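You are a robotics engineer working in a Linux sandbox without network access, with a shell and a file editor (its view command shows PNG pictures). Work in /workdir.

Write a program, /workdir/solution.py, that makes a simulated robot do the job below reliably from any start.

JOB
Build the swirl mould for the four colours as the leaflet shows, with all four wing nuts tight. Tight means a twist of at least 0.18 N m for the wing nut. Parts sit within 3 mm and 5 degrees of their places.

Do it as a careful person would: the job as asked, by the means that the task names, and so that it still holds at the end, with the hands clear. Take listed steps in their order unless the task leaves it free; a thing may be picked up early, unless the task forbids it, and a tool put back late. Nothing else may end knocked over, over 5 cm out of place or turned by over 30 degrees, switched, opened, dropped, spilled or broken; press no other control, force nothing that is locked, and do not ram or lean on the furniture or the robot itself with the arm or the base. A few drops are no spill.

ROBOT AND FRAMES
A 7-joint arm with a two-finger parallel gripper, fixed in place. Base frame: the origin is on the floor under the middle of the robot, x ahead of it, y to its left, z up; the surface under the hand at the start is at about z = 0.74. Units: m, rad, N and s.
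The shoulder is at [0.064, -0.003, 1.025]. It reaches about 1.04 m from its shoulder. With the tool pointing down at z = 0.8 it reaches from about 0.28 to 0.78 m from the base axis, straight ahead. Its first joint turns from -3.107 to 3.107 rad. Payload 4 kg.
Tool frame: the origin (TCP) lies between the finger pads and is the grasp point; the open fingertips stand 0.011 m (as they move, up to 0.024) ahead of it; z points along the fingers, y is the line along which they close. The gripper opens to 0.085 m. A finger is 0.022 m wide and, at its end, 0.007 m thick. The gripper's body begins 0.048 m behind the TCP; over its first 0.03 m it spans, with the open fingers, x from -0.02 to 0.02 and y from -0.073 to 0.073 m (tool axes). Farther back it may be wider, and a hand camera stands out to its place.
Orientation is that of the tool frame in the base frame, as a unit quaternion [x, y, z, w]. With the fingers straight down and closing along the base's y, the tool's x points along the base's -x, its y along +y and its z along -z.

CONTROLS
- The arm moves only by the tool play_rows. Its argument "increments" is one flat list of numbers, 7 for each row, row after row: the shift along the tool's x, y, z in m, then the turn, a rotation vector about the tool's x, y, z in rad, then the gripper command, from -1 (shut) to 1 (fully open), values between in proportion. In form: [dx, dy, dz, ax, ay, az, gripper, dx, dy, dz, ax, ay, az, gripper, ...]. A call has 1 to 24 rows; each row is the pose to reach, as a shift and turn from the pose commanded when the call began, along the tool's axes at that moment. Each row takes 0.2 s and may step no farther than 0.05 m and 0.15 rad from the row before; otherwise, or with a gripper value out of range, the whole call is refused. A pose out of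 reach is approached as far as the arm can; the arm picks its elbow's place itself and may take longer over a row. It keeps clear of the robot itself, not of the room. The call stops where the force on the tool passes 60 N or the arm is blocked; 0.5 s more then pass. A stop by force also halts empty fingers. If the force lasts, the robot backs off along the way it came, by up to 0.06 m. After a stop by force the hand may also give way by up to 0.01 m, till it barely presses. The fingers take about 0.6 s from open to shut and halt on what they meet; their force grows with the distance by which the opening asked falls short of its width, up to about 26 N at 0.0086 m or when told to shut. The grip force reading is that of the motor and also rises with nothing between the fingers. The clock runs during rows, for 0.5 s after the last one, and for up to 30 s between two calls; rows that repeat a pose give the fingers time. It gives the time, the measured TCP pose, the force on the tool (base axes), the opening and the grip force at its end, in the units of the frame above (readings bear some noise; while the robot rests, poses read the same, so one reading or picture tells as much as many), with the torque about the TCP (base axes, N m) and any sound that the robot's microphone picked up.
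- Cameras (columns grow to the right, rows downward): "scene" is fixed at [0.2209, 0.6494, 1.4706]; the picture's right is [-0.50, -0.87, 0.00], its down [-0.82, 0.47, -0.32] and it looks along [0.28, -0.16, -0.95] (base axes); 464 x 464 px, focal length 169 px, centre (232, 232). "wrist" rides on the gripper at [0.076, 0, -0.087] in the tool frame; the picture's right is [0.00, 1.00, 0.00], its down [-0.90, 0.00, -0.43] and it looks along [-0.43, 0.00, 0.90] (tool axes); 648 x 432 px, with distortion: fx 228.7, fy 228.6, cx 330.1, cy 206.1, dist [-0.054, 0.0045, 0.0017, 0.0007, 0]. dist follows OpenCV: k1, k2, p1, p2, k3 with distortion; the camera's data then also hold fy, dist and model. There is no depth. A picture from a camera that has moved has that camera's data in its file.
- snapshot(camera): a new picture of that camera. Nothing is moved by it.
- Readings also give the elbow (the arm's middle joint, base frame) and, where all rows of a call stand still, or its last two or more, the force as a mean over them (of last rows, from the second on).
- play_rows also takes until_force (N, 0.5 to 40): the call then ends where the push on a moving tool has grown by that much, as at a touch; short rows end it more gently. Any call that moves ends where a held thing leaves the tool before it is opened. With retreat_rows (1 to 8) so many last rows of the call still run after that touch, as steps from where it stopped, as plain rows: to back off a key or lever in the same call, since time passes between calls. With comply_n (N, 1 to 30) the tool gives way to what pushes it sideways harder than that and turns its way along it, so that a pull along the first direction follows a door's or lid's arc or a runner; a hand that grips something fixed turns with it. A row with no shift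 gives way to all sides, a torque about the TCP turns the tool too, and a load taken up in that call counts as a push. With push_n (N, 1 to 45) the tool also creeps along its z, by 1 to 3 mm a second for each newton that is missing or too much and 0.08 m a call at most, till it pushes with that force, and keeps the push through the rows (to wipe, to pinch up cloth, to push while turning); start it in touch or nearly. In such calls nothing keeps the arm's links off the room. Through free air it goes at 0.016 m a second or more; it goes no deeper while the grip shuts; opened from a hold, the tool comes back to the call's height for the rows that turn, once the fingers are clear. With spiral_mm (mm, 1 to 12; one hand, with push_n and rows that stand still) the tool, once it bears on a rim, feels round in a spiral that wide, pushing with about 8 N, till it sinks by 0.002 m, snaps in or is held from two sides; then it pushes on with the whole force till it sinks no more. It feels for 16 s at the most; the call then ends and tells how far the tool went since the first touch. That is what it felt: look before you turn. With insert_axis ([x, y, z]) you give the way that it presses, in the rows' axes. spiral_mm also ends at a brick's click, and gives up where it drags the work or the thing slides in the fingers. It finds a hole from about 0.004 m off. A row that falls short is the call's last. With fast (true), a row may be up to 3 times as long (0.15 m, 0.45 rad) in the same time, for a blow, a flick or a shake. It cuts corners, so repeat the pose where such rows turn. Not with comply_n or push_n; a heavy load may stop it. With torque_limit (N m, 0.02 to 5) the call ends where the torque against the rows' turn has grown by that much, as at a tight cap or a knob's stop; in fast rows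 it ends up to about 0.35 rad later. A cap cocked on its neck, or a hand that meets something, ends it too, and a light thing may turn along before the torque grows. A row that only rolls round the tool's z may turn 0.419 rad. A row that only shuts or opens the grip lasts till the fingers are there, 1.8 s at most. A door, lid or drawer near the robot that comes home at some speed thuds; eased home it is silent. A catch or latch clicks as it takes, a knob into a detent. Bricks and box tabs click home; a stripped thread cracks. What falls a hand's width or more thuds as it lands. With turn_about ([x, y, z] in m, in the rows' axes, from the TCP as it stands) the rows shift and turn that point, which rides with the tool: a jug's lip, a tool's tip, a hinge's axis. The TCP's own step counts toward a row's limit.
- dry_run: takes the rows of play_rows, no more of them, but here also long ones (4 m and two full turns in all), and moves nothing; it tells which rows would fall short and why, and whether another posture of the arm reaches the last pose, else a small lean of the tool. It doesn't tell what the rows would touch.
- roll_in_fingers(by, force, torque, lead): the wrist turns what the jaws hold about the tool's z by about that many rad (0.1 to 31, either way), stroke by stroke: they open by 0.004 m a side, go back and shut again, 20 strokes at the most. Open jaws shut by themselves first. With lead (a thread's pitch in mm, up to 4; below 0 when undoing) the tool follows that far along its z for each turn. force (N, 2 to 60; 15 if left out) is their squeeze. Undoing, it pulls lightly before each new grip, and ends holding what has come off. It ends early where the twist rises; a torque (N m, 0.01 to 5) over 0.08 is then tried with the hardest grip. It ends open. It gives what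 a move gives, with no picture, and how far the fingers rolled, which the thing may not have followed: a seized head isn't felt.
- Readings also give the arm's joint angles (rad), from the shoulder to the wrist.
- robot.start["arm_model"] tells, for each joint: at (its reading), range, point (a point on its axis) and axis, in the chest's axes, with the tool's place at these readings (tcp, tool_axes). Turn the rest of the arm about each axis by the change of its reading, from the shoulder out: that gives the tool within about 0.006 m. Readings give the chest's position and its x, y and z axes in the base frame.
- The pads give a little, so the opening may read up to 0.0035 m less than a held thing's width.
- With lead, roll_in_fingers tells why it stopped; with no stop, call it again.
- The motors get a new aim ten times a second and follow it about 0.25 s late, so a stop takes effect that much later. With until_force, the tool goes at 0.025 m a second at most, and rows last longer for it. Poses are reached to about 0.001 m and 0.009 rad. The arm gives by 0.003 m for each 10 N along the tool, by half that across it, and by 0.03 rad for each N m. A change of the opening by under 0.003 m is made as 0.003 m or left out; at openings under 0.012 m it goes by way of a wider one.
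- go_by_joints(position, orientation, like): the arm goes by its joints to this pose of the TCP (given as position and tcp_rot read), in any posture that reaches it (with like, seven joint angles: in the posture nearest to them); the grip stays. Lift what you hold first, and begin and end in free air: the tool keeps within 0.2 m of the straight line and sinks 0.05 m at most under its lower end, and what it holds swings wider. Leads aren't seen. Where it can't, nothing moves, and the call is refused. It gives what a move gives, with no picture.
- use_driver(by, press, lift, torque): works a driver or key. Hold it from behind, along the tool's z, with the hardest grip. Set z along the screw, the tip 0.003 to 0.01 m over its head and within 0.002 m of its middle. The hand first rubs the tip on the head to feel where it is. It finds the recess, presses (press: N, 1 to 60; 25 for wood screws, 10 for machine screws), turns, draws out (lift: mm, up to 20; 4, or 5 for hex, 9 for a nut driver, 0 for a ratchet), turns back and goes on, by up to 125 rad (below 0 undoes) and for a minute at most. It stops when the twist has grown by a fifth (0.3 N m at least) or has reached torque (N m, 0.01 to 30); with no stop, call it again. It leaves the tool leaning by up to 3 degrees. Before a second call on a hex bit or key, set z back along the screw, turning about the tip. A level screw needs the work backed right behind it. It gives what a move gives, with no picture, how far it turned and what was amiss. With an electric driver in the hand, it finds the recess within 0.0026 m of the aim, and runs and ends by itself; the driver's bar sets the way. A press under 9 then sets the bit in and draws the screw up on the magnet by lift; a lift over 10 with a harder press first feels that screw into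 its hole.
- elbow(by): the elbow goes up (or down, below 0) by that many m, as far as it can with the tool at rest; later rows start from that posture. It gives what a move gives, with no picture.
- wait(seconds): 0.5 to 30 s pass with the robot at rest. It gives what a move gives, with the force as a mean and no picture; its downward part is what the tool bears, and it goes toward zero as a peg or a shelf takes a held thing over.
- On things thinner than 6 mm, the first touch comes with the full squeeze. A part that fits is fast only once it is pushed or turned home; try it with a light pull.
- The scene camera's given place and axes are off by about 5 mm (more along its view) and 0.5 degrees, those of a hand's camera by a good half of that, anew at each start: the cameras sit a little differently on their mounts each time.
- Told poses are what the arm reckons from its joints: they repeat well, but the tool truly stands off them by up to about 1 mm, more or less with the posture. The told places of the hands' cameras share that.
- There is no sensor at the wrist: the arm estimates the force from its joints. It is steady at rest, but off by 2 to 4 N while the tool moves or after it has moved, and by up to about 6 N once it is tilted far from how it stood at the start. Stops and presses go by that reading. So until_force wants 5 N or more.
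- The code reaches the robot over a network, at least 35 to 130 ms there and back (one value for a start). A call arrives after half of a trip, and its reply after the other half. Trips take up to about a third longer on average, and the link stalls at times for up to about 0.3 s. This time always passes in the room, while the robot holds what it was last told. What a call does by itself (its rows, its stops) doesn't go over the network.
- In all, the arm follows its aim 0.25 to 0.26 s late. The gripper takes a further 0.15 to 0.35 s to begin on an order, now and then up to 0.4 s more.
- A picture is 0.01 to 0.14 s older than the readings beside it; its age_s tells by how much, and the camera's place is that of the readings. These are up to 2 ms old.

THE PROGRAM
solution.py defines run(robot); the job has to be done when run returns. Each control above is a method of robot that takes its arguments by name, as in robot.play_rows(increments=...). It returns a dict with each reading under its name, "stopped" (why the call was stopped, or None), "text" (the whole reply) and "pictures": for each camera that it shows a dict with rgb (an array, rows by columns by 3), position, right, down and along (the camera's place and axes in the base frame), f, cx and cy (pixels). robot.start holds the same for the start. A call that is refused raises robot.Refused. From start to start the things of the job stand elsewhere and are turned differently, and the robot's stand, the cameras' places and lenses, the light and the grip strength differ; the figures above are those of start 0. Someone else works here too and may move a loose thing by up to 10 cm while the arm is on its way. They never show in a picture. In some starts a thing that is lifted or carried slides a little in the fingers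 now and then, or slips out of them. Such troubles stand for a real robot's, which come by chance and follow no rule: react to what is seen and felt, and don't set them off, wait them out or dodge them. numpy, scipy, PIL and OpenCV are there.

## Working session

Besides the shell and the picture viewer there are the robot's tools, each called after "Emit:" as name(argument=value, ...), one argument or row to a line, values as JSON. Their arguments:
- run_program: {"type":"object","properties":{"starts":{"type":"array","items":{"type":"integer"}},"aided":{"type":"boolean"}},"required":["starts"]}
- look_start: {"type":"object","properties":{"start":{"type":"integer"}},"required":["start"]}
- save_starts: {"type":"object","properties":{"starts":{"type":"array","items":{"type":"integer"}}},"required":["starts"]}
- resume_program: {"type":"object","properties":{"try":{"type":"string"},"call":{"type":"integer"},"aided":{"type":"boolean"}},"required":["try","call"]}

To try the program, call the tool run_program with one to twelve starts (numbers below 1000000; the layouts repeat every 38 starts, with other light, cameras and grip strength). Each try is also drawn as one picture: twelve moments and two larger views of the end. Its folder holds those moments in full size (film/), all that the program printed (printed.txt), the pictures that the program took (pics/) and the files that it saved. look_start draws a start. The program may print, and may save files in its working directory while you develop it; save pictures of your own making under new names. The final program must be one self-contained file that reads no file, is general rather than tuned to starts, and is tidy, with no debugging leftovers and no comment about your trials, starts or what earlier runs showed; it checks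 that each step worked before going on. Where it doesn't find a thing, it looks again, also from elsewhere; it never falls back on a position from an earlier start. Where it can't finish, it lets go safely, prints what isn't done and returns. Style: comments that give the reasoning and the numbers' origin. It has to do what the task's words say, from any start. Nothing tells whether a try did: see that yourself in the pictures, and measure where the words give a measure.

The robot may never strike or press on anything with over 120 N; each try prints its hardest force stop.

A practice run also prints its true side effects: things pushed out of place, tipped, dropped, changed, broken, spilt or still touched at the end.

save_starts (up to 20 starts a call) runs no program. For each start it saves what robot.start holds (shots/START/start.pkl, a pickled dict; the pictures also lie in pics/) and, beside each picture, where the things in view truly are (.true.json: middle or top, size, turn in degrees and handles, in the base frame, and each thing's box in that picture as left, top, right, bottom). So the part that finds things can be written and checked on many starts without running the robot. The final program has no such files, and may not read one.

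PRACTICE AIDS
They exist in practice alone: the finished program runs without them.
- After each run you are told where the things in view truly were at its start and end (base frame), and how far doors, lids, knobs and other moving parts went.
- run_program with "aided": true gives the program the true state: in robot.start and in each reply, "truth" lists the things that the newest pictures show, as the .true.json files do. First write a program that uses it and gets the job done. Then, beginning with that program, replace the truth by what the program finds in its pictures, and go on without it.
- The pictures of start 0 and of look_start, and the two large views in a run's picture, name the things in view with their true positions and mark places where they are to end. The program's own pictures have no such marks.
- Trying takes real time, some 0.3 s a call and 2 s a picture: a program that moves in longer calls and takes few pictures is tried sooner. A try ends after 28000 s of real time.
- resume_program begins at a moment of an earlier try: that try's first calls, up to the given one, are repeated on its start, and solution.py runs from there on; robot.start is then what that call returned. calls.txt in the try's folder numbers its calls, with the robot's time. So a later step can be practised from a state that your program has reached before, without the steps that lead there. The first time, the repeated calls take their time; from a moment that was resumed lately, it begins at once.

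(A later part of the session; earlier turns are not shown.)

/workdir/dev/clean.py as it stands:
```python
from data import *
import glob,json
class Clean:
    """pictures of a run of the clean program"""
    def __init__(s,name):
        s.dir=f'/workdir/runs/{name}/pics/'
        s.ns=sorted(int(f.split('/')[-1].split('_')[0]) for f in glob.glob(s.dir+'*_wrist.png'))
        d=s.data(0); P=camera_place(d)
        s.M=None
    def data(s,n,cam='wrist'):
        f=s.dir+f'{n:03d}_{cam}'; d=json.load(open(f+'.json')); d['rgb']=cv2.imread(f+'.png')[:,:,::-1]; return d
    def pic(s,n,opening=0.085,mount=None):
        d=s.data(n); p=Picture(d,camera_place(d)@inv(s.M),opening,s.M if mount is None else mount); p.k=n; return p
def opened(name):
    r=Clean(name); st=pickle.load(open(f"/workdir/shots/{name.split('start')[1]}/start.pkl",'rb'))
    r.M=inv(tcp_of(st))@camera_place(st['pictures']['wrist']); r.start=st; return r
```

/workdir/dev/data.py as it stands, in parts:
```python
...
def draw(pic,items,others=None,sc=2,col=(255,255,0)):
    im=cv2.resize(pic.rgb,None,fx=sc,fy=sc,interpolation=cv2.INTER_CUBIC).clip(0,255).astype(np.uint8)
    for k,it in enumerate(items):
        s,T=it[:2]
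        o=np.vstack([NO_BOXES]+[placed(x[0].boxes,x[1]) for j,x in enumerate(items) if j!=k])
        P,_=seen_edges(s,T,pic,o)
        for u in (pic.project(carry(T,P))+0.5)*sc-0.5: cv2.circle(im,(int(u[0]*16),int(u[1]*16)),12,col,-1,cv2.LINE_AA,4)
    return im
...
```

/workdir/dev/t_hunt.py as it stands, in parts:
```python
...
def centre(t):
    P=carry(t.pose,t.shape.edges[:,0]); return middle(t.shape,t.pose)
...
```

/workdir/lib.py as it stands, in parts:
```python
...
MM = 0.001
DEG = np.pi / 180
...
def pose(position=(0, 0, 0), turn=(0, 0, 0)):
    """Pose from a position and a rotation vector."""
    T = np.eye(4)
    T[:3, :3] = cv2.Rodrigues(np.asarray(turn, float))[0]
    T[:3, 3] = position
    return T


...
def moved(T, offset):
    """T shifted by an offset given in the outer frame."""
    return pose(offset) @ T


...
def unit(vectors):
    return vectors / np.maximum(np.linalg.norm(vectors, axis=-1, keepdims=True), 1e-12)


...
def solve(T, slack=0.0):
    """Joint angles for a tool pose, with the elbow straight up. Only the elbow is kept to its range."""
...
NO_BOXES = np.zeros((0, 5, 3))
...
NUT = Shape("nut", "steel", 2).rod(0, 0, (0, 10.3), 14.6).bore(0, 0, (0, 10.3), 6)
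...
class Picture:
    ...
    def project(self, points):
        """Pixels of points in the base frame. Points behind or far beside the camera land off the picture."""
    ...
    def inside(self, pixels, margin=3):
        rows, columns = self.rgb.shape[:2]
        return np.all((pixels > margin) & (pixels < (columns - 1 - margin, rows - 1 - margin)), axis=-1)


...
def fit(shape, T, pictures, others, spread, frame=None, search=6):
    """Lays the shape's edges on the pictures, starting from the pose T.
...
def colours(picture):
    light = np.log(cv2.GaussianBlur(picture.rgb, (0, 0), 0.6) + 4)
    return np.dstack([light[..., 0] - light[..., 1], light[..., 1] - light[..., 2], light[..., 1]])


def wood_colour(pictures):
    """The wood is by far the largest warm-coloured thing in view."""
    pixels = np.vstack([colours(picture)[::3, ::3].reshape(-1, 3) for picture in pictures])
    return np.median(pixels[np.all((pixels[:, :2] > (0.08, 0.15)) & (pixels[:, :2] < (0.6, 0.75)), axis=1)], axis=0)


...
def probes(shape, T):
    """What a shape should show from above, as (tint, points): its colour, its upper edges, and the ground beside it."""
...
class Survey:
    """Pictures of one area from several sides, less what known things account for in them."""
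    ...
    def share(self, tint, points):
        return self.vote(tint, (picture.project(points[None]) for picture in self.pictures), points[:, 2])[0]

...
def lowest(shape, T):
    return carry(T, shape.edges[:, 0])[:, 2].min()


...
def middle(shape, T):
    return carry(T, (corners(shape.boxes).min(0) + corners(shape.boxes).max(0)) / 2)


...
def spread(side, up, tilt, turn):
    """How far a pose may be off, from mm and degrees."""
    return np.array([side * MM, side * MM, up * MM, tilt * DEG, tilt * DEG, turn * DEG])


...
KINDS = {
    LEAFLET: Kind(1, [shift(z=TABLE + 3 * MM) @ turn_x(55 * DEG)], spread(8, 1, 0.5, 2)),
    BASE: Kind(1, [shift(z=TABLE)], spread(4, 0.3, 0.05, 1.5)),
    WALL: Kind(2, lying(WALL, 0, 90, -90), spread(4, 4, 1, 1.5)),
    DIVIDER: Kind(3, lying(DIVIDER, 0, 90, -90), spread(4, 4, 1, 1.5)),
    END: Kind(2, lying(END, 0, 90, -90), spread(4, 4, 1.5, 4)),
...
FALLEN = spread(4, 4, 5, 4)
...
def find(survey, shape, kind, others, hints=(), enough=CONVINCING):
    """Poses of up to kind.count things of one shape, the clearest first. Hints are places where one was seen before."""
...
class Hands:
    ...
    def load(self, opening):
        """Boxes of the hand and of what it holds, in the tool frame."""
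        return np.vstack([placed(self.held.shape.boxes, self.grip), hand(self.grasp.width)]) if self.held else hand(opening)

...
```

View /tmp/a.png

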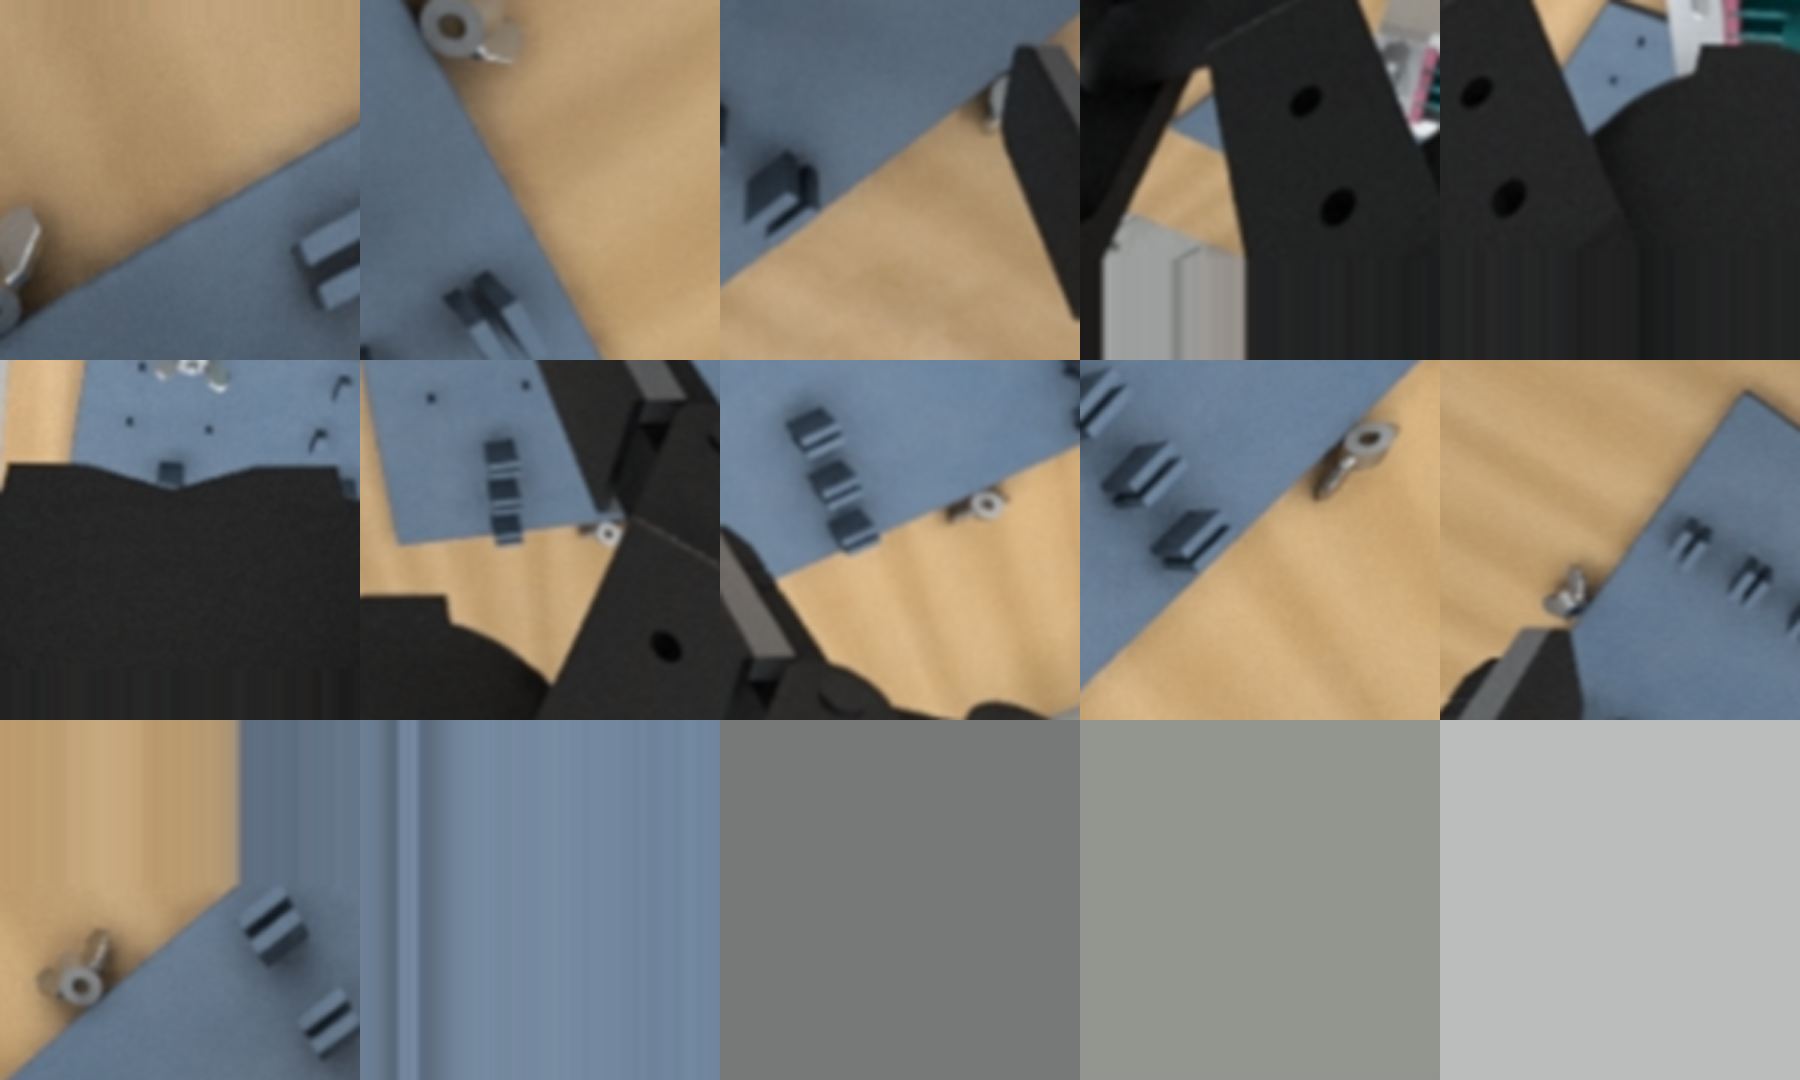

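```bash
cd /workdir/dev; cat > t_145b.py <<'E'
from clean import *
import time
r=opened('040_start145'); M=pickle.load(open('/tmp/M145.pkl','rb'))
pics=[r.pic(n,mount=M) for n in (1062,1064,1066)]
sw=[r.pic(n,mount=M) for n in r.ns if 1033<=n<=1059]
first=[r.pic(n,mount=M) for n in r.ns if 4<n<=40]
wood=wood_colour(first)
# triangulate barrel centre
def ray(p,u):
    x=cv2.undistortPoints(np.array([[u]],float),np.array([[p.focal[0],0,p.centre[0]],[0,p.focal[1],p.centre[1]],[0,0,1]]),np.array(p.distortion))[0,0]
    return unit(p.place[:3,:3]@np.r_[x,1])
obs=[(pics[1],(458.12-60+(452-360)/3,173.724-60+27/3)),(sw[4],(493.827-60+(1368-1080)/3,258.88-60+(438-360)/3)),(sw[3],(410.111-60+(987-720)/3,344.642-60+(505-360)/3)),(sw[7],(250.191-60+80/3,5.655-60+(987-720)/3))]
A=np.zeros((3,3));b=np.zeros(3)
for p,u in obs:
    d=ray(p,u); Q=np.eye(3)-np.outer(d,d); A+=Q; b+=Q@p.eye
c=np.linalg.solve(A,b); print(c)
sv=Survey(pics,wood,pose(c),(0.042,0.042),1*MM)
for p,col in zip(pics+sw,[colours(p)-wood for p in pics+sw]):
    u=np.rint(p.project(c)).astype(int)
    if p.inside(u,8): print(p.k, np.percentile(col[u[1]-6:u[1]+7,u[0]-6:u[0]+7].reshape(-1,3),[20,50,80],axis=0).ravel())
o=lib.sighting
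def s2(survey,shape,T,others,play):
    s=o(survey,shape,T,others,play); one=fit(shape,T,survey.pictures,others,play)
    print(round(s.merit,2),round(one.support,2),one.count,[round(survey.share(t,p).mean(),2) for t,p in probes(shape,s.pose)],middle(shape,s.pose),round(np.arccos(s.pose[2,2])/DEG),lowest(shape,s.pose).round(4)); return s
lib.sighting=s2
t=time.time(); f=find(sv,NUT,KINDS[NUT]._replace(count=1),NO_BOXES); print(f,time.time()-t)
pickle.dump((c,f),open('/tmp/c145.pkl','wb'))
E
OMP_NUM_THREADS=1 python t_145b.py; sed -n 1,330p /workdir/src/50_plan.py
```

```text
[0.826 0.05  0.744]
1062 [-0.347 -0.46  -0.811 -0.337 -0.453 -0.558 -0.25  -0.392 -0.519]
1064 [-0.339 -0.457 -0.47  -0.334 -0.452 -0.394 -0.315 -0.444 -0.381]
1066 [-0.332 -0.453 -0.697 -0.325 -0.448 -0.442 -0.298 -0.427 -0.434]
1033 [-0.228 -0.333 -1.748 -0.212 -0.312 -1.474 -0.191 -0.299 -1.452]
1036 [-0.206 -0.337 -1.483 -0.193 -0.327 -1.446 -0.18  -0.312 -1.422]
1038 [-0.191 -0.326 -1.382 -0.181 -0.314 -1.372 -0.171 -0.306 -1.358]
1040 [-0.24  -0.372 -1.478 -0.191 -0.331 -1.13  -0.147 -0.281 -0.454]
1042 [-0.367 -0.482 -0.243 -0.354 -0.474 -0.212 -0.165 -0.307 -0.201]
1044 [-0.369 -0.484 -0.292 -0.362 -0.476 -0.25  -0.225 -0.368 -0.236]
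1048 [-0.367 -0.48  -0.628 -0.331 -0.457 -0.375 -0.19  -0.332 -0.326]
1051 [-0.349 -0.47  -0.492 -0.34  -0.463 -0.342 -0.203 -0.338 -0.314]
0.7 0.31 357 [np.float32(0.2), np.float32(0.36), np.float32(0.62)] [0.823 0.032 0.756] 6 0.745
0.71 0.31 357 [np.float32(0.17), np.float32(0.37), np.float32(0.65)] [0.823 0.032 0.755] 5 0.7449
0.7 0.28 334 [np.float32(0.18), np.float32(0.36), np.float32(0.73)] [0.824 0.034 0.754] 85 0.7457
0.62 0.28 344 [np.float32(0.05), np.float32(0.38), np.float32(0.61)] [0.826 0.037 0.752] 95 0.7451
0.63 0.22 396 [np.float32(0.2), np.float32(0.44), np.float32(0.58)] [0.822 0.038 0.75 ] 114 0.7428
0.61 0.26 381 [np.float32(0.04), np.float32(0.35), np.float32(0.65)] [0.818 0.039 0.752] 106 0.7453
0.73 0.33 345 [np.float32(0.17), np.float32(0.37), np.float32(0.64)] [0.823 0.032 0.756] 6 0.7449
0.73 0.33 320 [np.float32(0.27), np.float32(0.38), np.float32(0.56)] [0.823 0.034 0.749] 174 0.7372
0.73 0.32 320 [np.float32(0.27), np.float32(0.38), np.float32(0.55)] [0.823 0.034 0.749] 174 0.7372
0.71 0.33 345 [np.float32(0.17), np.float32(0.36), np.float32(0.62)] [0.823 0.032 0.756] 6 0.7449
0.43 0.15 47 [np.float32(0.42), np.float32(0.32), np.float32(0.34)] [0.81  0.075 0.906] 55 0.8941
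0.43 0.17 54 [np.float32(0.33), np.float32(0.33), np.float32(0.36)] [0.809 0.076 0.906] 51 0.8941
0.35 0.03 75 [np.float32(0.33), np.float32(0.33), np.float32(0.33)] [0.81  0.075 0.906] 17 0.8939
0.45 0.13 93 [np.float32(0.33), np.float32(0.33), np.float32(0.33)] [0.81  0.079 0.906] 52 0.8939
0.48 0.13 99 [np.float32(0.36), np.float32(0.32), np.float32(0.36)] [0.809 0.072 0.901] 68 0.8908
0.44 0.19 58 [np.float32(0.33), np.float32(0.33), np.float32(0.33)] [0.812 0.074 0.907] 7 0.8961
0.41 0.1 48 [np.float32(0.39), np.float32(0.33), np.float32(0.35)] [0.808 0.074 0.905] 63 0.8941
0.44 0.1 130 [np.float32(0.32), np.float32(0.32), np.float32(0.36)] [0.808 0.074 0.9  ] 66 0.8889
0.41 0.05 131 [np.float32(0.35), np.float32(0.33), np.float32(0.39)] [0.809 0.08  0.9  ] 77 0.891
0.39 0.05 113 [np.float32(0.33), np.float32(0.33), np.float32(0.34)] [0.809 0.077 0.904] 49 0.8919
0.43 0.1 99 [np.float32(0.33), np.float32(0.33), np.float32(0.34)] [0.809 0.078 0.905] 47 0.8932
0.41 0.21 38 [np.float32(0.33), np.float32(0.33), np.float32(0.33)] [0.813 0.074 0.908] 2 0.8981
0.41 0.08 65 [np.float32(0.38), np.float32(0.33), np.float32(0.37)] [0.809 0.072 0.903] 70 0.8924
0.52 0.1 189 [np.float32(0.55), np.float32(0.19), np.float32(0.51)] [0.796 0.021 0.869] 68 0.8587
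0.62 0.3 274 [np.float32(0.15), np.float32(0.37), np.float32(0.44)] [0.828 0.034 0.75 ] 55 0.7378
0.45 0.08 179 [np.float32(0.46), np.float32(0.21), np.float32(0.46)] [0.797 0.02  0.871] 63 0.8602
0.61 0.29 273 [np.float32(0.12), np.float32(0.38), np.float32(0.46)] [0.828 0.034 0.75 ] 57 0.7373
0.38 0.01 102 [np.float32(0.46), np.float32(0.25), np.float32(0.41)] [0.804 0.014 0.872] 23 0.8604
0.39 0.01 108 [np.float32(0.48), np.float32(0.25), np.float32(0.4)] [0.804 0.014 0.873] 23 0.8606
0.6 0.29 271 [np.float32(0.13), np.float32(0.38), np.float32(0.42)] [0.828 0.034 0.75 ] 58 0.7374
0.48 0.07 69 [np.float32(0.59), np.float32(0.24), np.float32(0.45)] [0.805 0.014 0.871] 30 0.859
0.61 0.3 270 [np.float32(0.13), np.float32(0.36), np.float32(0.44)] [0.828 0.035 0.753] 52 0.741
0.46 0.07 166 [np.float32(0.56), np.float32(0.2), np.float32(0.4)] [0.795 0.018 0.871] 84 0.861
0.51 0.12 223 [np.float32(0.52), np.float32(0.19), np.float32(0.47)] [0.795 0.02  0.869] 57 0.8571
0.34 0.0 61 [np.float32(0.33), np.float32(0.29), np.float32(0.39)] [0.806 0.013 0.873] 20 0.8615
0.43 0.07 97 [np.float32(0.33), np.float32(0.28), np.float32(0.47)] [0.8   0.012 0.871] 28 0.8591
0.66 0.28 268 [np.float32(0.29), np.float32(0.35), np.float32(0.52)] [0.826 0.032 0.752] 74 0.737
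0.4 0.05 153 [np.float32(0.42), np.float32(0.23), np.float32(0.4)] [0.799 0.016 0.872] 37 0.8592
0.4 0.02 106 [np.float32(0.5), np.float32(0.27), np.float32(0.37)] [0.796 0.012 0.876] 84 0.8592
0.46 0.05 227 [np.float32(0.62), np.float32(0.15), np.float32(0.47)] [0.795 0.021 0.873] 96 0.8609
0.4 0.05 80 [np.float32(0.42), np.float32(0.28), np.float32(0.38)] [0.806 0.013 0.871] 21 0.8588
0.47 0.11 122 [np.float32(0.35), np.float32(0.32), np.float32(0.43)] [0.797 0.064 0.898] 129 0.8863
0.4 0.07 178 [np.float32(0.39), np.float32(0.18), np.float32(0.4)] [0.794 0.017 0.869] 45 0.8572
0.4 0.04 73 [np.float32(0.42), np.float32(0.28), np.float32(0.41)] [0.809 0.014 0.87 ] 22 0.8576
0.37 0.04 122 [np.float32(0.33), np.float32(0.27), np.float32(0.4)] [0.804 0.012 0.87 ] 1 0.8595
0.49 0.14 111 [np.float32(0.34), np.float32(0.33), np.float32(0.37)] [0.8   0.071 0.899] 144 0.8834
0.48 0.11 122 [np.float32(0.44), np.float32(0.32), np.float32(0.37)] [0.798 0.064 0.9  ] 118 0.8922
0.5 0.1 136 [np.float32(0.5), np.float32(0.33), np.float32(0.36)] [0.799 0.084 0.9  ] 25 0.8879
0.37 0.06 197 [np.float32(0.28), np.float32(0.33), np.float32(0.34)] [0.796 0.076 0.894] 106 0.8824
0.58 0.26 328 [np.float32(0.07), np.float32(0.3), np.float32(0.61)] [0.828 0.026 0.749] 77 0.7364
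0.75 0.35 335 [np.float32(0.26), np.float32(0.38), np.float32(0.55)] [0.824 0.034 0.748] 173 0.736
0.7 0.29 366 [np.float32(0.13), np.float32(0.43), np.float32(0.66)] [0.823 0.034 0.751] 1 0.741
0.68 0.29 366 [np.float32(0.13), np.float32(0.4), np.float32(0.64)] [0.823 0.035 0.751] 1 0.741
0.74 0.35 335 [np.float32(0.26), np.float32(0.39), np.float32(0.51)] [0.824 0.034 0.748] 173 0.736
0.48 0.08 182 [np.float32(0.49), np.float32(0.2), np.float32(0.51)] [0.797 0.02  0.871] 67 0.8596
0.48 0.1 203 [np.float32(0.49), np.float32(0.18), np.float32(0.48)] [0.795 0.019 0.871] 62 0.8594
0.52 0.1 189 [np.float32(0.55), np.float32(0.2), np.float32(0.53)] [0.796 0.021 0.869] 66 0.8585
0.44 0.05 196 [np.float32(0.55), np.float32(0.2), np.float32(0.43)] [0.792 0.02  0.875] 98 0.8639
0.42 0.06 207 [np.float32(0.45), np.float32(0.2), np.float32(0.44)] [0.795 0.018 0.87 ] 57 0.8585
0.46 0.07 199 [np.float32(0.53), np.float32(0.21), np.float32(0.42)] [0.792 0.02  0.875] 97 0.8643
0.45 0.05 201 [np.float32(0.54), np.float32(0.2), np.float32(0.46)] [0.793 0.02  0.874] 90 0.8638
0.45 0.08 107 [np.float32(0.4), np.float32(0.33), np.float32(0.39)] [0.809 0.077 0.902] 64 0.8909
0.45 0.1 180 [np.float32(0.44), np.float32(0.19), np.float32(0.42)] [0.799 0.016 0.868] 57 0.8566
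0.52 0.09 190 [np.float32(0.56), np.float32(0.2), np.float32(0.51)] [0.795 0.018 0.868] 67 0.8574
0.46 0.07 196 [np.float32(0.51), np.float32(0.22), np.float32(0.45)] [0.794 0.018 0.872] 62 0.8605
0.42 0.05 183 [np.float32(0.46), np.float32(0.19), np.float32(0.46)] [0.795 0.016 0.869] 44 0.8565
0.45 0.06 191 [np.float32(0.51), np.float32(0.21), np.float32(0.44)] [0.795 0.018 0.871] 63 0.8604
0.42 0.07 199 [np.float32(0.41), np.float32(0.2), np.float32(0.45)] [0.795 0.019 0.872] 56 0.8605
0.41 0.11 65 [np.float32(0.33), np.float32(0.33), np.float32(0.36)] [0.811 0.075 0.905] 21 0.8929
0.49 0.09 130 [np.float32(0.47), np.float32(0.32), np.float32(0.41)] [0.809 0.077 0.9  ] 78 0.8905
0.45 0.1 92 [np.float32(0.42), np.float32(0.28), np.float32(0.37)] [0.801 0.013 0.874] 20 0.8624
0.44 0.08 53 [np.float32(0.5), np.float32(0.32), np.float32(0.36)] [0.816 0.077 0.904] 132 0.8912
0.43 0.07 101 [np.float32(0.39), np.float32(0.33), np.float32(0.37)] [0.808 0.074 0.903] 59 0.8912
0.42 0.14 59 [np.float32(0.35), np.float32(0.31), np.float32(0.37)] [0.81  0.072 0.904] 88 0.8908
0.46 0.13 141 [np.float32(0.42), np.float32(0.29), np.float32(0.3)] [0.805 0.067 0.896] 89 0.8873
0.39 0.08 52 [np.float32(0.37), np.float32(0.32), np.float32(0.37)] [0.809 0.078 0.906] 86 0.894
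0.47 0.17 59 [np.float32(0.43), np.float32(0.3), np.float32(0.38)] [0.809 0.067 0.903] 42 0.8906
0.46 0.08 119 [np.float32(0.46), np.float32(0.3), np.float32(0.38)] [0.808 0.076 0.899] 103 0.8907
0.43 0.07 108 [np.float32(0.34), np.float32(0.31), np.float32(0.41)] [0.811 0.077 0.9  ] 73 0.8904
0.4 0.02 91 [np.float32(0.5), np.float32(0.27), np.float32(0.36)] [0.803 0.011 0.873] 28 0.8605
0.4 0.0 69 [np.float32(0.55), np.float32(0.26), np.float32(0.41)] [0.806 0.015 0.874] 44 0.8614
0.46 0.05 77 [np.float32(0.57), np.float32(0.26), np.float32(0.42)] [0.803 0.014 0.875] 47 0.8631
0.43 0.08 181 [np.float32(0.37), np.float32(0.22), np.float32(0.47)] [0.801 0.019 0.867] 73 0.8574
0.43 0.0 89 [np.float32(0.59), np.float32(0.22), np.float32(0.47)] [0.802 0.013 0.871] 30 0.8588
0.53 0.11 200 [np.float32(0.46), np.float32(0.2), np.float32(0.6)] [0.796 0.026 0.871] 75 0.8616
0.39 0.02 155 [np.float32(0.41), np.float32(0.22), np.float32(0.5)] [0.805 0.02  0.869] 81 0.8601
0.39 0.02 156 [np.float32(0.41), np.float32(0.24), np.float32(0.47)] [0.803 0.017 0.87 ] 69 0.8599
0.44 0.07 246 [np.float32(0.36), np.float32(0.23), np.float32(0.52)] [0.79  0.027 0.874] 15 0.8621
0.4 0.09 240 [np.float32(0.21), np.float32(0.22), np.float32(0.51)] [0.791 0.026 0.875] 29 0.8629
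0.61 0.3 274 [np.float32(0.14), np.float32(0.37), np.float32(0.42)] [0.828 0.034 0.752] 52 0.7399
0.48 0.08 216 [np.float32(0.44), np.float32(0.18), np.float32(0.56)] [0.791 0.027 0.875] 33 0.863
0.69 0.34 284 [np.float32(0.14), np.float32(0.35), np.float32(0.55)] [0.828 0.033 0.752] 55 0.7392
0.59 0.27 274 [np.float32(0.13), np.float32(0.41), np.float32(0.41)] [0.824 0.036 0.754] 67 0.7397
0.37 0.03 62 [np.float32(0.39), np.float32(0.33), np.float32(0.32)] [0.798 0.078 0.907] 90 0.8968
0.75 0.36 338 [np.float32(0.25), np.float32(0.38), np.float32(0.55)] [0.824 0.034 0.748] 172 0.7359
0.69 0.31 360 [np.float32(0.15), np.float32(0.42), np.float32(0.58)] [0.824 0.037 0.749] 11 0.7381
0.7 0.31 360 [np.float32(0.15), np.float32(0.41), np.float32(0.6)] [0.824 0.037 0.749] 11 0.7381
0.73 0.35 338 [np.float32(0.25), np.float32(0.38), np.float32(0.51)] [0.824 0.034 0.748] 172 0.7358
0.73 0.34 342 [np.float32(0.23), np.float32(0.38), np.float32(0.55)] [0.824 0.034 0.748] 171 0.7354
0.71 0.33 358 [np.float32(0.13), np.float32(0.41), np.float32(0.6)] [0.824 0.037 0.75 ] 9 0.7384
0.69 0.32 358 [np.float32(0.12), np.float32(0.4), np.float32(0.6)] [0.824 0.037 0.75 ] 8 0.7388
0.72 0.34 342 [np.float32(0.24), np.float32(0.38), np.float32(0.52)] [0.824 0.034 0.748] 171 0.7354
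[] 3.777458906173706
# ---------------------------------------------------------------------------
# Planning: what stands where, how a part can be held, and the ways between.
# ---------------------------------------------------------------------------


class Thing:
    def __init__(self, shape, T, seat=None):
        self.shape, self.pose = shape, T
        self.seat = seat  # its place in the base's frame, once it is built in
        self.tight = shape is not NUT
        self.cleared = False  # whether it has been looked to that it is out of the mould's way

    @property
    def boxes(self):
        return placed(self.shape.boxes, self.pose)


ROBOT = np.vstack([box((-100, -15), (125, 210), (700, 1600)), box((-10, 130), (-70, 70), (700, 1100))])  # mast, column
BOARD_HALF = WALL_BOARD.boxes[0, 4, :2]


class World:
    def __init__(self, table):
        self.table = table
        self.things = []
        self.clutter = NO_BOXES  # places that aren't bare, though nothing known stands there
        self.keep_out = NO_BOXES  # no part is set down here

    @property
    def room(self):
        """The table's plane, its ends and back as walls (the room's walls and a cupboard stand there), and the robot."""
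        x, y = TABLE_HALF / MM
        around = np.vstack([box((-x - 300, x), (-y, y), (-100, 0)), box((x, x + 200), (-y, y), (0, 900)),
                            box((-x - 300, x), (y, y + 200), (0, 900)), box((-x, x), (-y - 200, -y), (0, 900))])
        return np.vstack([placed(around, self.table), ROBOT])

    def all_of(self, *shapes):
        return [thing for thing in self.things if not shapes or thing.shape in shapes]

    def loose(self, *shapes):
        return [thing for thing in self.all_of(*shapes) if thing.seat is None]

    def built(self, *shapes):
        return [thing for thing in self.all_of(*shapes) if thing.seat is not None]

    @property
    def base(self):
        return self.all_of(BASE)[0]

    def move_mould(self, T):
        change = T @ inv(self.base.pose)
        for thing in self.built():
            thing.pose = change @ thing.pose

    def boxes(self, *without):
        return np.vstack([NO_BOXES] + [thing.boxes for thing in self.things if thing not in without])

    def touched_by(self, boxes, thing):
        """The other loose parts that these boxes cut into."""
        return [other for other in self.loose(*SEATS) if other is not thing and clearance(boxes, other.boxes) < -2 * MM]

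    def in_the_way(self, thing):
        """What a part that is set down has to keep clear of: all but the boards' own slabs."""
        boards = self.all_of(WALL_BOARD, DIVIDER_BOARD)
        return np.vstack([self.boxes(thing, *boards), self.keep_out, self.clutter] + [board.boxes[1:] for board in boards])

    def obstacles(self, *without):
        """Heights are known better than places, so these are sunk by 2 mm: MARGIN then leaves 1 mm overhead."""
        return placed(np.vstack([self.room, self.boxes(*without)]), shift(z=-2 * MM))

    def headroom(self, boxes, thing):
        """How far boxes can sink before they meet anything but this thing, counted up to 3 mm."""
        below = np.vstack([self.room, self.boxes(thing)])
        return next((far for far in np.arange(-2, 3, 0.25) * MM if clearance(placed(boxes, shift(z=-far)), below) < 0), 3 * MM)

    def from_edge(self, point):
        return (TABLE_HALF - np.abs(carry(inv(self.table), point)[:2])).min()

    def ground(self, points, margin):
        """The height of the one flat top, table or board, that lies under all these points, or None."""
        def depth(T, half):
            return (half - np.abs(carry(inv(T), points)[:, :2])).min(1)

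        for board in self.all_of(WALL_BOARD, DIVIDER_BOARD):
            inside = depth(board.pose, BOARD_HALF)
            if inside.max() > -margin:
                return TABLE + BOARD_TOP * MM if inside.min() > margin else None
        return TABLE if depth(self.table, TABLE_HALF).min() > margin else None

    def under(self, thing):
        return self.ground(middle(thing.shape, thing.pose)[None], 0) or TABLE


MARGIN = 3 * MM
STAND_OFF = 0.06  # the hand looks from this far back before it takes hold
PULL_OUT = 0.035  # more than the deepest holder, 25 mm
CROWDED = 0.04  # nearer to the mould than this, the hand can't lean enough to stand a lying part up
BRINK = 0.15  # a part that falls nearer to the table's edge than this may roll off
OVERHEAD = TABLE + 0.135  # nothing but the leaflet stands higher than the mould's 114 mm

Grasp = namedtuple("Grasp", "pose width cost")
ACROSS = {"x": turn_z(np.pi / 2), "y": np.eye(4), "z": turn_x(np.pi / 2)}


def grasps(shape, axis, width, contact, bites, cost=0.0, leans=range(-70, 71, 10), aside=(0,), spare=3, skews=(0,)):
    """Holds across one of the part's axes, or so many degrees askew of it.

    The pads' tips pass the contact point by a bite, and it lies aside of their middle (both in mm). A hold has
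    to keep some mm of both pads on the part to spare, for what the arm may be off; a short bite costs.
    """
    half, tip = width / 2, fingertip(width * MM) / MM
    sure = [box((spare - 11, 11 - spare), (side * half - 1, side * half + 1), (tip - 34, tip - spare)) for side in (-1, 1)]
    found = []
    for skew, lean, bite, off, flip in itertools.product(skews, leans, bites, aside, (0, np.pi)):
        T = (pose(np.array(contact) * MM, skew * DEG * UP) @ ACROSS[axis] @ turn_y(np.pi - lean * DEG)
             @ shift(off * MM, 0, (bite - tip) * MM) @ turn_z(flip))
        if max(clearance(placed(pad, T), shape.boxes) for pad in sure) < 0 < clearance(placed(hand((width + 1) * MM), T), shape.boxes):
            found.append(Grasp(T, width * MM, cost + 0.7 * (bites[0] - bite) / (bites[0] - bites[-1] + 2) + abs(off) / 50))
    return found


def half_turn(axis, height):
    return shift(z=height * MM) @ pose(turn=np.pi * np.eye(3)["xyz".index(axis)]) @ shift(z=-height * MM)


AROUND = range(-180, 180, 10)
SIDEWAYS = [side * lean for side in (-1, 1) for lean in range(40, 111, 10)]
# The first hold of each part is the usual one. The others serve where it lies on its side or far off.
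GRASPS = {
    WALL: [grasp for x in (0, -20, 20) for grasp in grasps(WALL, "y", 20, (x, 0, 55), (16,), abs(x) / 50)]
    + grasps(WALL, "z", 70, (0, 0, 35), (7, 4, 1, -3, -7), 1, AROUND),
    PIN: grasps(PIN, "y", 10, (0, 0, 95), (5, 2)) + grasps(PIN, "y", 10, (0, 0, 85), (3, 0), 0.5),
    END: grasps(END, "y", 12, (0, 0, 57), (12,)) + grasps(END, "y", 12, (-33, 0, 57), (10,), 0.5)
    + grasps(END, "y", 12, (33, 0, 57), (10,), 0.5) + grasps(END, "z", 70, (0, 0, 35), (4, 0, -2, -4), 1, AROUND),
    # Held by the tab's edges, a divider shows the camera its face. Lying flat, it offers no more than its 3 mm.
    DIVIDER: grasps(DIVIDER, "x", 38, (TAB_X, 0, 83), (9, 6, 3), 0, range(-110, 111, 10))
    + grasps(DIVIDER, "x", 38, (TAB_X, 0, 83), (0.3,), 1.5, SIDEWAYS, (-11, -5, 0, 5, 11), spare=0),
    COMB: grasps(COMB, "y", 22, (0, 0, 22), (3.5, 1, -2), 0, AROUND)
    + [grasp for x in (-32, 32) for grasp in grasps(COMB, "y", 22, (x, 0, 22), (3.5,), 0.5)]
    + [grasp for x in (-55, 55) for grasp in grasps(COMB, "z", 11, (x, 0, 22.5), (6, 2, -2), 1, AROUND)]
    + grasps(COMB, "z", 28, (0, 0, 14), (6,), 1, AROUND),
    BAR: [grasp for x in (0, -17, 17, -34, 34)
          for grasp in grasps(BAR, "y", 30, (x, 0, 4), (2.5, 0.5, -1.5), abs(x) / 60)],
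    # A lying nut's barrel may roll on by 11 degrees, which lowers one wing.
    NUT: grasps(NUT, "x", 34.6, (0, 0, 15), (6, 4.5, 3), 0, AROUND, (0, -6, 6))
    + grasps(NUT, "x", 34.6, (0, 0, 15), (6, 4.5), 0.2, SIDEWAYS, (0, -6, 6), skews=(-11, 11))
    + grasps(NUT, "z", 20.8, (0, 0, 10.4), (5, 2), 1, AROUND)
    + [grasp for y in (-4, 4) for grasp in grasps(NUT, "z", 10.3, (0, y, 5.15), (1.4, 0.4), 1, AROUND, (0, -5, 5))],
}
# To slide the mould, a wall may also be held beside the comb, and by so little that a finger fits in beside a divider.
HAUL_GRASPS = [grasp for x in (-65, -45, 45, 65) for grasp in grasps(WALL, "y", 20, (x, 0, 65), (4,), 2)]


@functools.cache
def odd_grasps(shape):
    """More holds, for a part that has fallen among other things: all along its edges, and by its faces all round."""
    def along(axis, width, places, bites):
        return [grasp for contact in places for grasp in grasps(shape, axis, width, contact, bites, 2, range(-180, 180, 15), spare=spare)]

    spare = 0.5 if shape is DIVIDER else 2
    if shape is WALL:  # held farther out than this, its weight would turn it in the fingers
        return (along("z", 70, [(x, 0, 35) for x in (-75, -50, -25, 25, 50, 75)], (2, -4))
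                + along("y", 20, [(x, 0, 60) for x in (-75, -45, 0, 45, 75)], (3,)))
    if shape is END:
        return (along("z", 70, [(x, 0, 35) for x in (-42, -20, 20, 42)], (3, -2))
                + along("y", 12, [(x, 0, z) for x in (-39, 0, 39) for z in (35, 63)], (4,)))
    if shape is DIVIDER:
        return (along("z", 70, [(x, 0, 35) for x in (-100, -65, -30, 0, 25, 95)], (4, 0.3))
                + along("y", 3, [(TAB_X, 0, 88), (-101, 0, 35), (101, 0, 35)]
                        + [(x, 0, z) for x in (-101, -50, 0, 50, 101) for z in (7, 63)], (4,)))
    if shape is PIN:
        return along("y", 10, [(0, 0, z) for z in (50, 65, 80)], (3, 0))
    if shape is BAR:
        return (along("y", 30, [(x, 0, 4) for x in (0, 20, 40, 58)], (2.5, -1))
                + along("z", 8, [(x, 9, 4) for x in (0, 30, 57)], (3,)))
    if shape is COMB:
        return (along("y", 22, [(x, 0, z) for x, z in ((20, 22), (40, 22), (58, 22), (31, 7), (10, 7))], (3, 0))
                + along("z", 28, [(x, 0, 14) for x in (-31, 31)], (5, -3)))
    return along("y", 3, [(13, 0, 15)], (4,)) + along("y", 14.6, [(0, 0, 5)], (3, 1))


# Turns that leave a part looking the same.
SAME = {
    WALL: [np.eye(4), half_turn("y", 35)],
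    PIN: [turn_z(angle * DEG) @ flip for angle in range(0, 360, 15) for flip in (np.eye(4), half_turn("y", 50))],
    END: [np.eye(4), half_turn("y", 35)],
    DIVIDER: [np.eye(4)],
    COMB: [np.eye(4), turn_z(np.pi)],
    BAR: [np.eye(4)] + [half_turn(axis, 4) for axis in "xyz"],
    NUT: [np.eye(4), turn_z(np.pi)],
}
# Tilts, in degrees about its length, from which a part let go on the table falls upright.
# Comb and nut would tip the other way at some 35 degrees, a bar at 75.
TILTS = {COMB: (0, -16, 16, -22, 22, -27, 27), NUT: (0, -10, 10, -18, 18), BAR: (0, -20, 20, -40, 40, -60, 60)}
# Where one move can't stand a part up, it rests so in between. A flat wall or end can only be taken
# by its edges, one of which it has to stand on; stood on its short side, it can be taken by its faces.
RESTS = {WALL: [turn_y(np.pi / 2), turn_x(np.pi / 2)], END: [turn_y(np.pi / 2), turn_x(np.pi / 2)],
         DIVIDER: [turn_x(np.pi / 2), turn_x(-np.pi / 2)],
         PIN: [turn_x(np.pi / 2)], COMB: [turn_x(np.pi / 2), turn_x(np.pi)], NUT: [turn_x(np.pi / 2)], BAR: []}


def tipped(shape, T, ground):
    """How a part comes to lie that is let go at a tilt."""
    if abs(T[2, 2]) < np.cos((max(TILTS.get(shape, [0])) + 5) * DEG):
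        return T
    return resting(shape, about_middle(shape, T, unit(np.cross(T[:3, 2], UP * T[2, 2])) * np.arccos(min(abs(T[2, 2]), 1))), ground)


def strain(T):
    """How awkward a pose is for the arm: infinite out of reach, and growing near the joints' stops."""
    angles = joints(T)
    if angles is None:
        return np.inf
    nearness = 1 - np.minimum(angles - JOINT_LOW, JOINT_HIGH - angles) / (0.2, 0.2, 1, 0.3, 0.5, 0.3, 0.8)
    return (np.maximum(nearness, 0) ** 2).sum()


SIGHT = unit(np.array([-0.076, 0, 0.087 + 0.015]))  # from the hand camera to the fingertips, in the tool frame


def effort(tool, rise):
    """Cost of a tool pose that is reached along the fingers and left straight up, or the other way round."""
    cost = strain(tool) if tool[2, 2] < 0.05 else np.inf
    if cost < np.inf:
        cost = max(cost, strain(tool @ shift(z=-STAND_OFF)), strain(moved(tool, rise * UP)))
    slant = math.acos(-tool[2, :3] @ SIGHT)  # a picture from the side tells little of how far off a thing is
    return cost + 2 * (1 + tool[2, 2]) + max(0, slant - 55 * DEG)


def opening_for(tool, width, rise, obstacles):
    """The widest useful opening with which the hand fits in at this pose, or None."""
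    def free(opening, poses):
        boxes = hand(opening)
        return all(clearance(placed(boxes, T), obstacles, 2 * MARGIN) >= MARGIN for T in poses)

    if free(width, [moved(tool, far * UP) for far in spaced(0, rise, 0.03)]):
        for spare in (22 * MM, 14 * MM, 8 * MM):
            if free(min(width + spare, WIDEST), [tool @ shift(z=-far) for far in spaced(0, STAND_OFF, 0.02)]):
                return min(width + spare, WIDEST)
    return None


Stop = namedtuple("Stop", "cost part opening")  # the part's pose where the hand takes or leaves it
Hold = namedtuple("Hold", "grasp take")
Move = namedtuple("Move", "cost grasp take leave")


def look_alikes(shape, poses):
    return (np.array(poses)[:, None] @ np.array(SAME[shape])).reshape(-1, 4, 4)


def stops(poses, grasp, rise, obstacles):
    """Those of a part's poses that the hand can serve with this grasp, the cheapest first."""
    tools = poses @ grasp.pose
    heights = (tools[:, 2, :3] @ hand_corners(grasp.width).T).min(1) + tools[:, 2, 3]
    options = [(effort(tools[i], rise) + 4 * (1 - np.abs(poses[i, 2, :3]).max()), i) for i in np.nonzero(heights > TABLE)[0]]
    for cost, i in sorted(options):
        if cost < np.inf and (opening := opening_for(tools[i], grasp.width, rise, obstacles)):
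            yield Stop(cost + 30 * (grasp.width + 22 * MM - opening), poses[i], opening)


def best_stop(poses, grasp, rise, obstacles):
    return next(stops(poses, grasp, rise, obstacles), None)


def holds_for(shape, T, obstacles, choice=None):
    """All grasps with which a part can be taken from this pose; if there are none, those that just graze something."""
    poses = look_alikes(shape, [T])
    for graze in (0, MARGIN):
        slim = obstacles.copy()
        slim[:, 4] -= np.minimum(graze * (np.abs(slim[:, :3, 2]) < 0.5), slim[:, 4])
        holds = [Hold(grasp, best_stop(poses, grasp, PULL_OUT, slim)) for grasp in choice or GRASPS[shape]]
        holds = [Hold(grasp, take._replace(cost=take.cost + graze / MM)) for grasp, take in holds if take]
        if holds:
            break
    return holds


def best_move(shape, holds, goals, rise, obstacles):
    """The cheapest way to bring a part to one of the goals with one of these holds, or None."""
    if not goals:
        return None
    goals = look_alikes(shape, goals)
    bounds = [grasp.cost + take.cost + 2 + 2 * (goals[:, 2, :3] @ grasp.pose[:3, 2]).min() for grasp, take in holds]
    best = None
    for i in np.argsort(bounds):
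        if best and bounds[i] >= best.cost:
            break
        grasp, take = holds[i]
        leave = best_stop(goals, grasp, rise, obstacles)
        if leave and (not best or grasp.cost + take.cost + leave.cost < best.cost):
            best = Move(grasp.cost + take.cost + leave.cost, grasp, take, leave)
    return best


def free_spots(world, thing, count=12):
    """Places on the table or on a board, within easy reach, with most room around them and away from the table's edge."""
    boxes = world.in_the_way(thing)
    probe = box((-1, 1), (-1, 1), (0, 60))
    rated = []
    for radius in np.arange(0.34, 0.74, 0.02):
        for azimuth in heading(world.table[:3, 0]) + np.arange(-1.5, 1.5, 0.02 / radius):
            spot = from_polar(azimuth, radius, TABLE, 0)[:3, 3]
            if azimuth < LEFTMOST and world.ground(spot[None], 0.035):
                room = clearance(placed(probe, pose(spot)), boxes, 0.08)
                rated.append((abs(radius - 0.54) / 5 - room - min(world.from_edge(spot), BRINK) / 2, spot))
    spots = []
    for _, spot in sorted(rated, key=lambda option: option[0]):
        if len(spots) < count and all(np.linalg.norm(spot - other) > 0.07 for other in spots):
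            spots.append(spot)
    return spots


def set_down_poses(world, thing, spot, turn):
    """A part's poses on a spot, turned so and then all the way round, where it keeps clear of other things."""
    boxes, poses = world.in_the_way(thing), []
    for yaw in range(0, 360, 15):
        T = turn_z(yaw * DEG) @ turn
        T = moved(T, spot - middle(thing.shape, T))
        height = world.ground(corners(placed(thing.shape.boxes, T)), 0.01)
        if height:
            T = resting(thing.shape, T, height)
            own = placed(thing.shape.boxes, T)
            if clearance(own, boxes) > 0.012 and clearance(own, world.keep_out[-1:], 0.1) > CROWDED:
                poses.append(T)
    return poses


def at_holders(world, thing, upright):
    """Poses of a divider that stands in its board's holders, or that lies across them with room under its tab."""
```

```bash
cd /workdir/dev; python - <<'E'
import json,glob
for f in glob.glob('/workdir/shots/145/pics/*.true.json'):
    for t in json.load(open(f))['things']:
        if 'nut' in t['name'] or 'board' in t['name']: print(f[-20:],t['name'],t['centre'],t['yaw'],t['tilt'])
E
cat > t_145c.py <<'E'
from clean import *
r=opened('040_start145'); M=pickle.load(open('/tmp/M145.pkl','rb'))
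ps=[r.pic(n,mount=M) for n in (1062,1064,1066,1040,1042,1044,1048,1051)]
first=[r.pic(n,mount=M) for n in r.ns if 4<n<=40]
c=np.array([0.824,0.034,0.752])
rng=np.random.default_rng(1); res=[]
for i in range(250):
    T=pose(turn=Rotation.random(random_state=rng).as_rotvec())
    if T[2,2]>-0.3: continue
    T=moved(T,c-middle(NUT,T))
    one=fit(NUT,T,ps,NO_BOXES,spread(4,4,12,12),search=8); one=fit(NUT,one.pose,ps,NO_BOXES,FALLEN)
    res.append((one.support,one.pose))
res.sort(key=lambda x:-x[0])
for s,T in res[:6]: print(round(s,2),middle(NUT,T),np.arccos(T[2,2])/DEG,lowest(NUT,T))
T=res[0][1]; pickle.dump(T,open('/tmp/T145.pkl','wb'))
ims=[];raw=[]
for p in ps+[first[k] for k in (7,8)]:
    u=(p.project(middle(NUT,T))+0.5)*6
    big=draw(p,[(NUT,T)],sc=6); ims.append(cv2.getRectSubPix(big,(360,360),tuple(map(float,u))))
    raw.append(cv2.getRectSubPix(cv2.resize(p.rgb,None,fx=6,fy=6,interpolation=cv2.INTER_CUBIC).clip(0,255).astype(np.uint8),(360,360),tuple(map(float,u))))
cv2.imwrite('/tmp/a.png',np.vstack([np.hstack(x[i:i+5]) for i in (0,5) for x in (raw,ims)])[:,:,::-1])
E
OMP_NUM_THREADS=1 python t_145c.py
```

```text
/000_wrist.true.json wing nut [0.678, 0.328, 0.747] 146.0 90
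/000_wrist.true.json mould wall board [0.271, 0.546, 0.756] -44.0 0
/000_scene.true.json wing nut [0.678, 0.328, 0.747] 146.0 90
/000_scene.true.json mould wall board [0.271, 0.546, 0.756] -44.0 0
0.65 [0.827 0.031 0.75 ] 126.98483996864033 0.7422941356874502
0.64 [0.827 0.031 0.75 ] 126.93616358789302 0.7420662427858377
0.64 [0.827 0.031 0.75 ] 127.38325623510997 0.7416477118244331
0.58 [0.826 0.031 0.75 ] 129.29654594659405 0.7402303000466152
0.58 [0.826 0.031 0.749] 129.15095691209999 0.7398807065100578
0.53 [0.827 0.03  0.75 ] 123.43845792680688 0.7355015839176791
```

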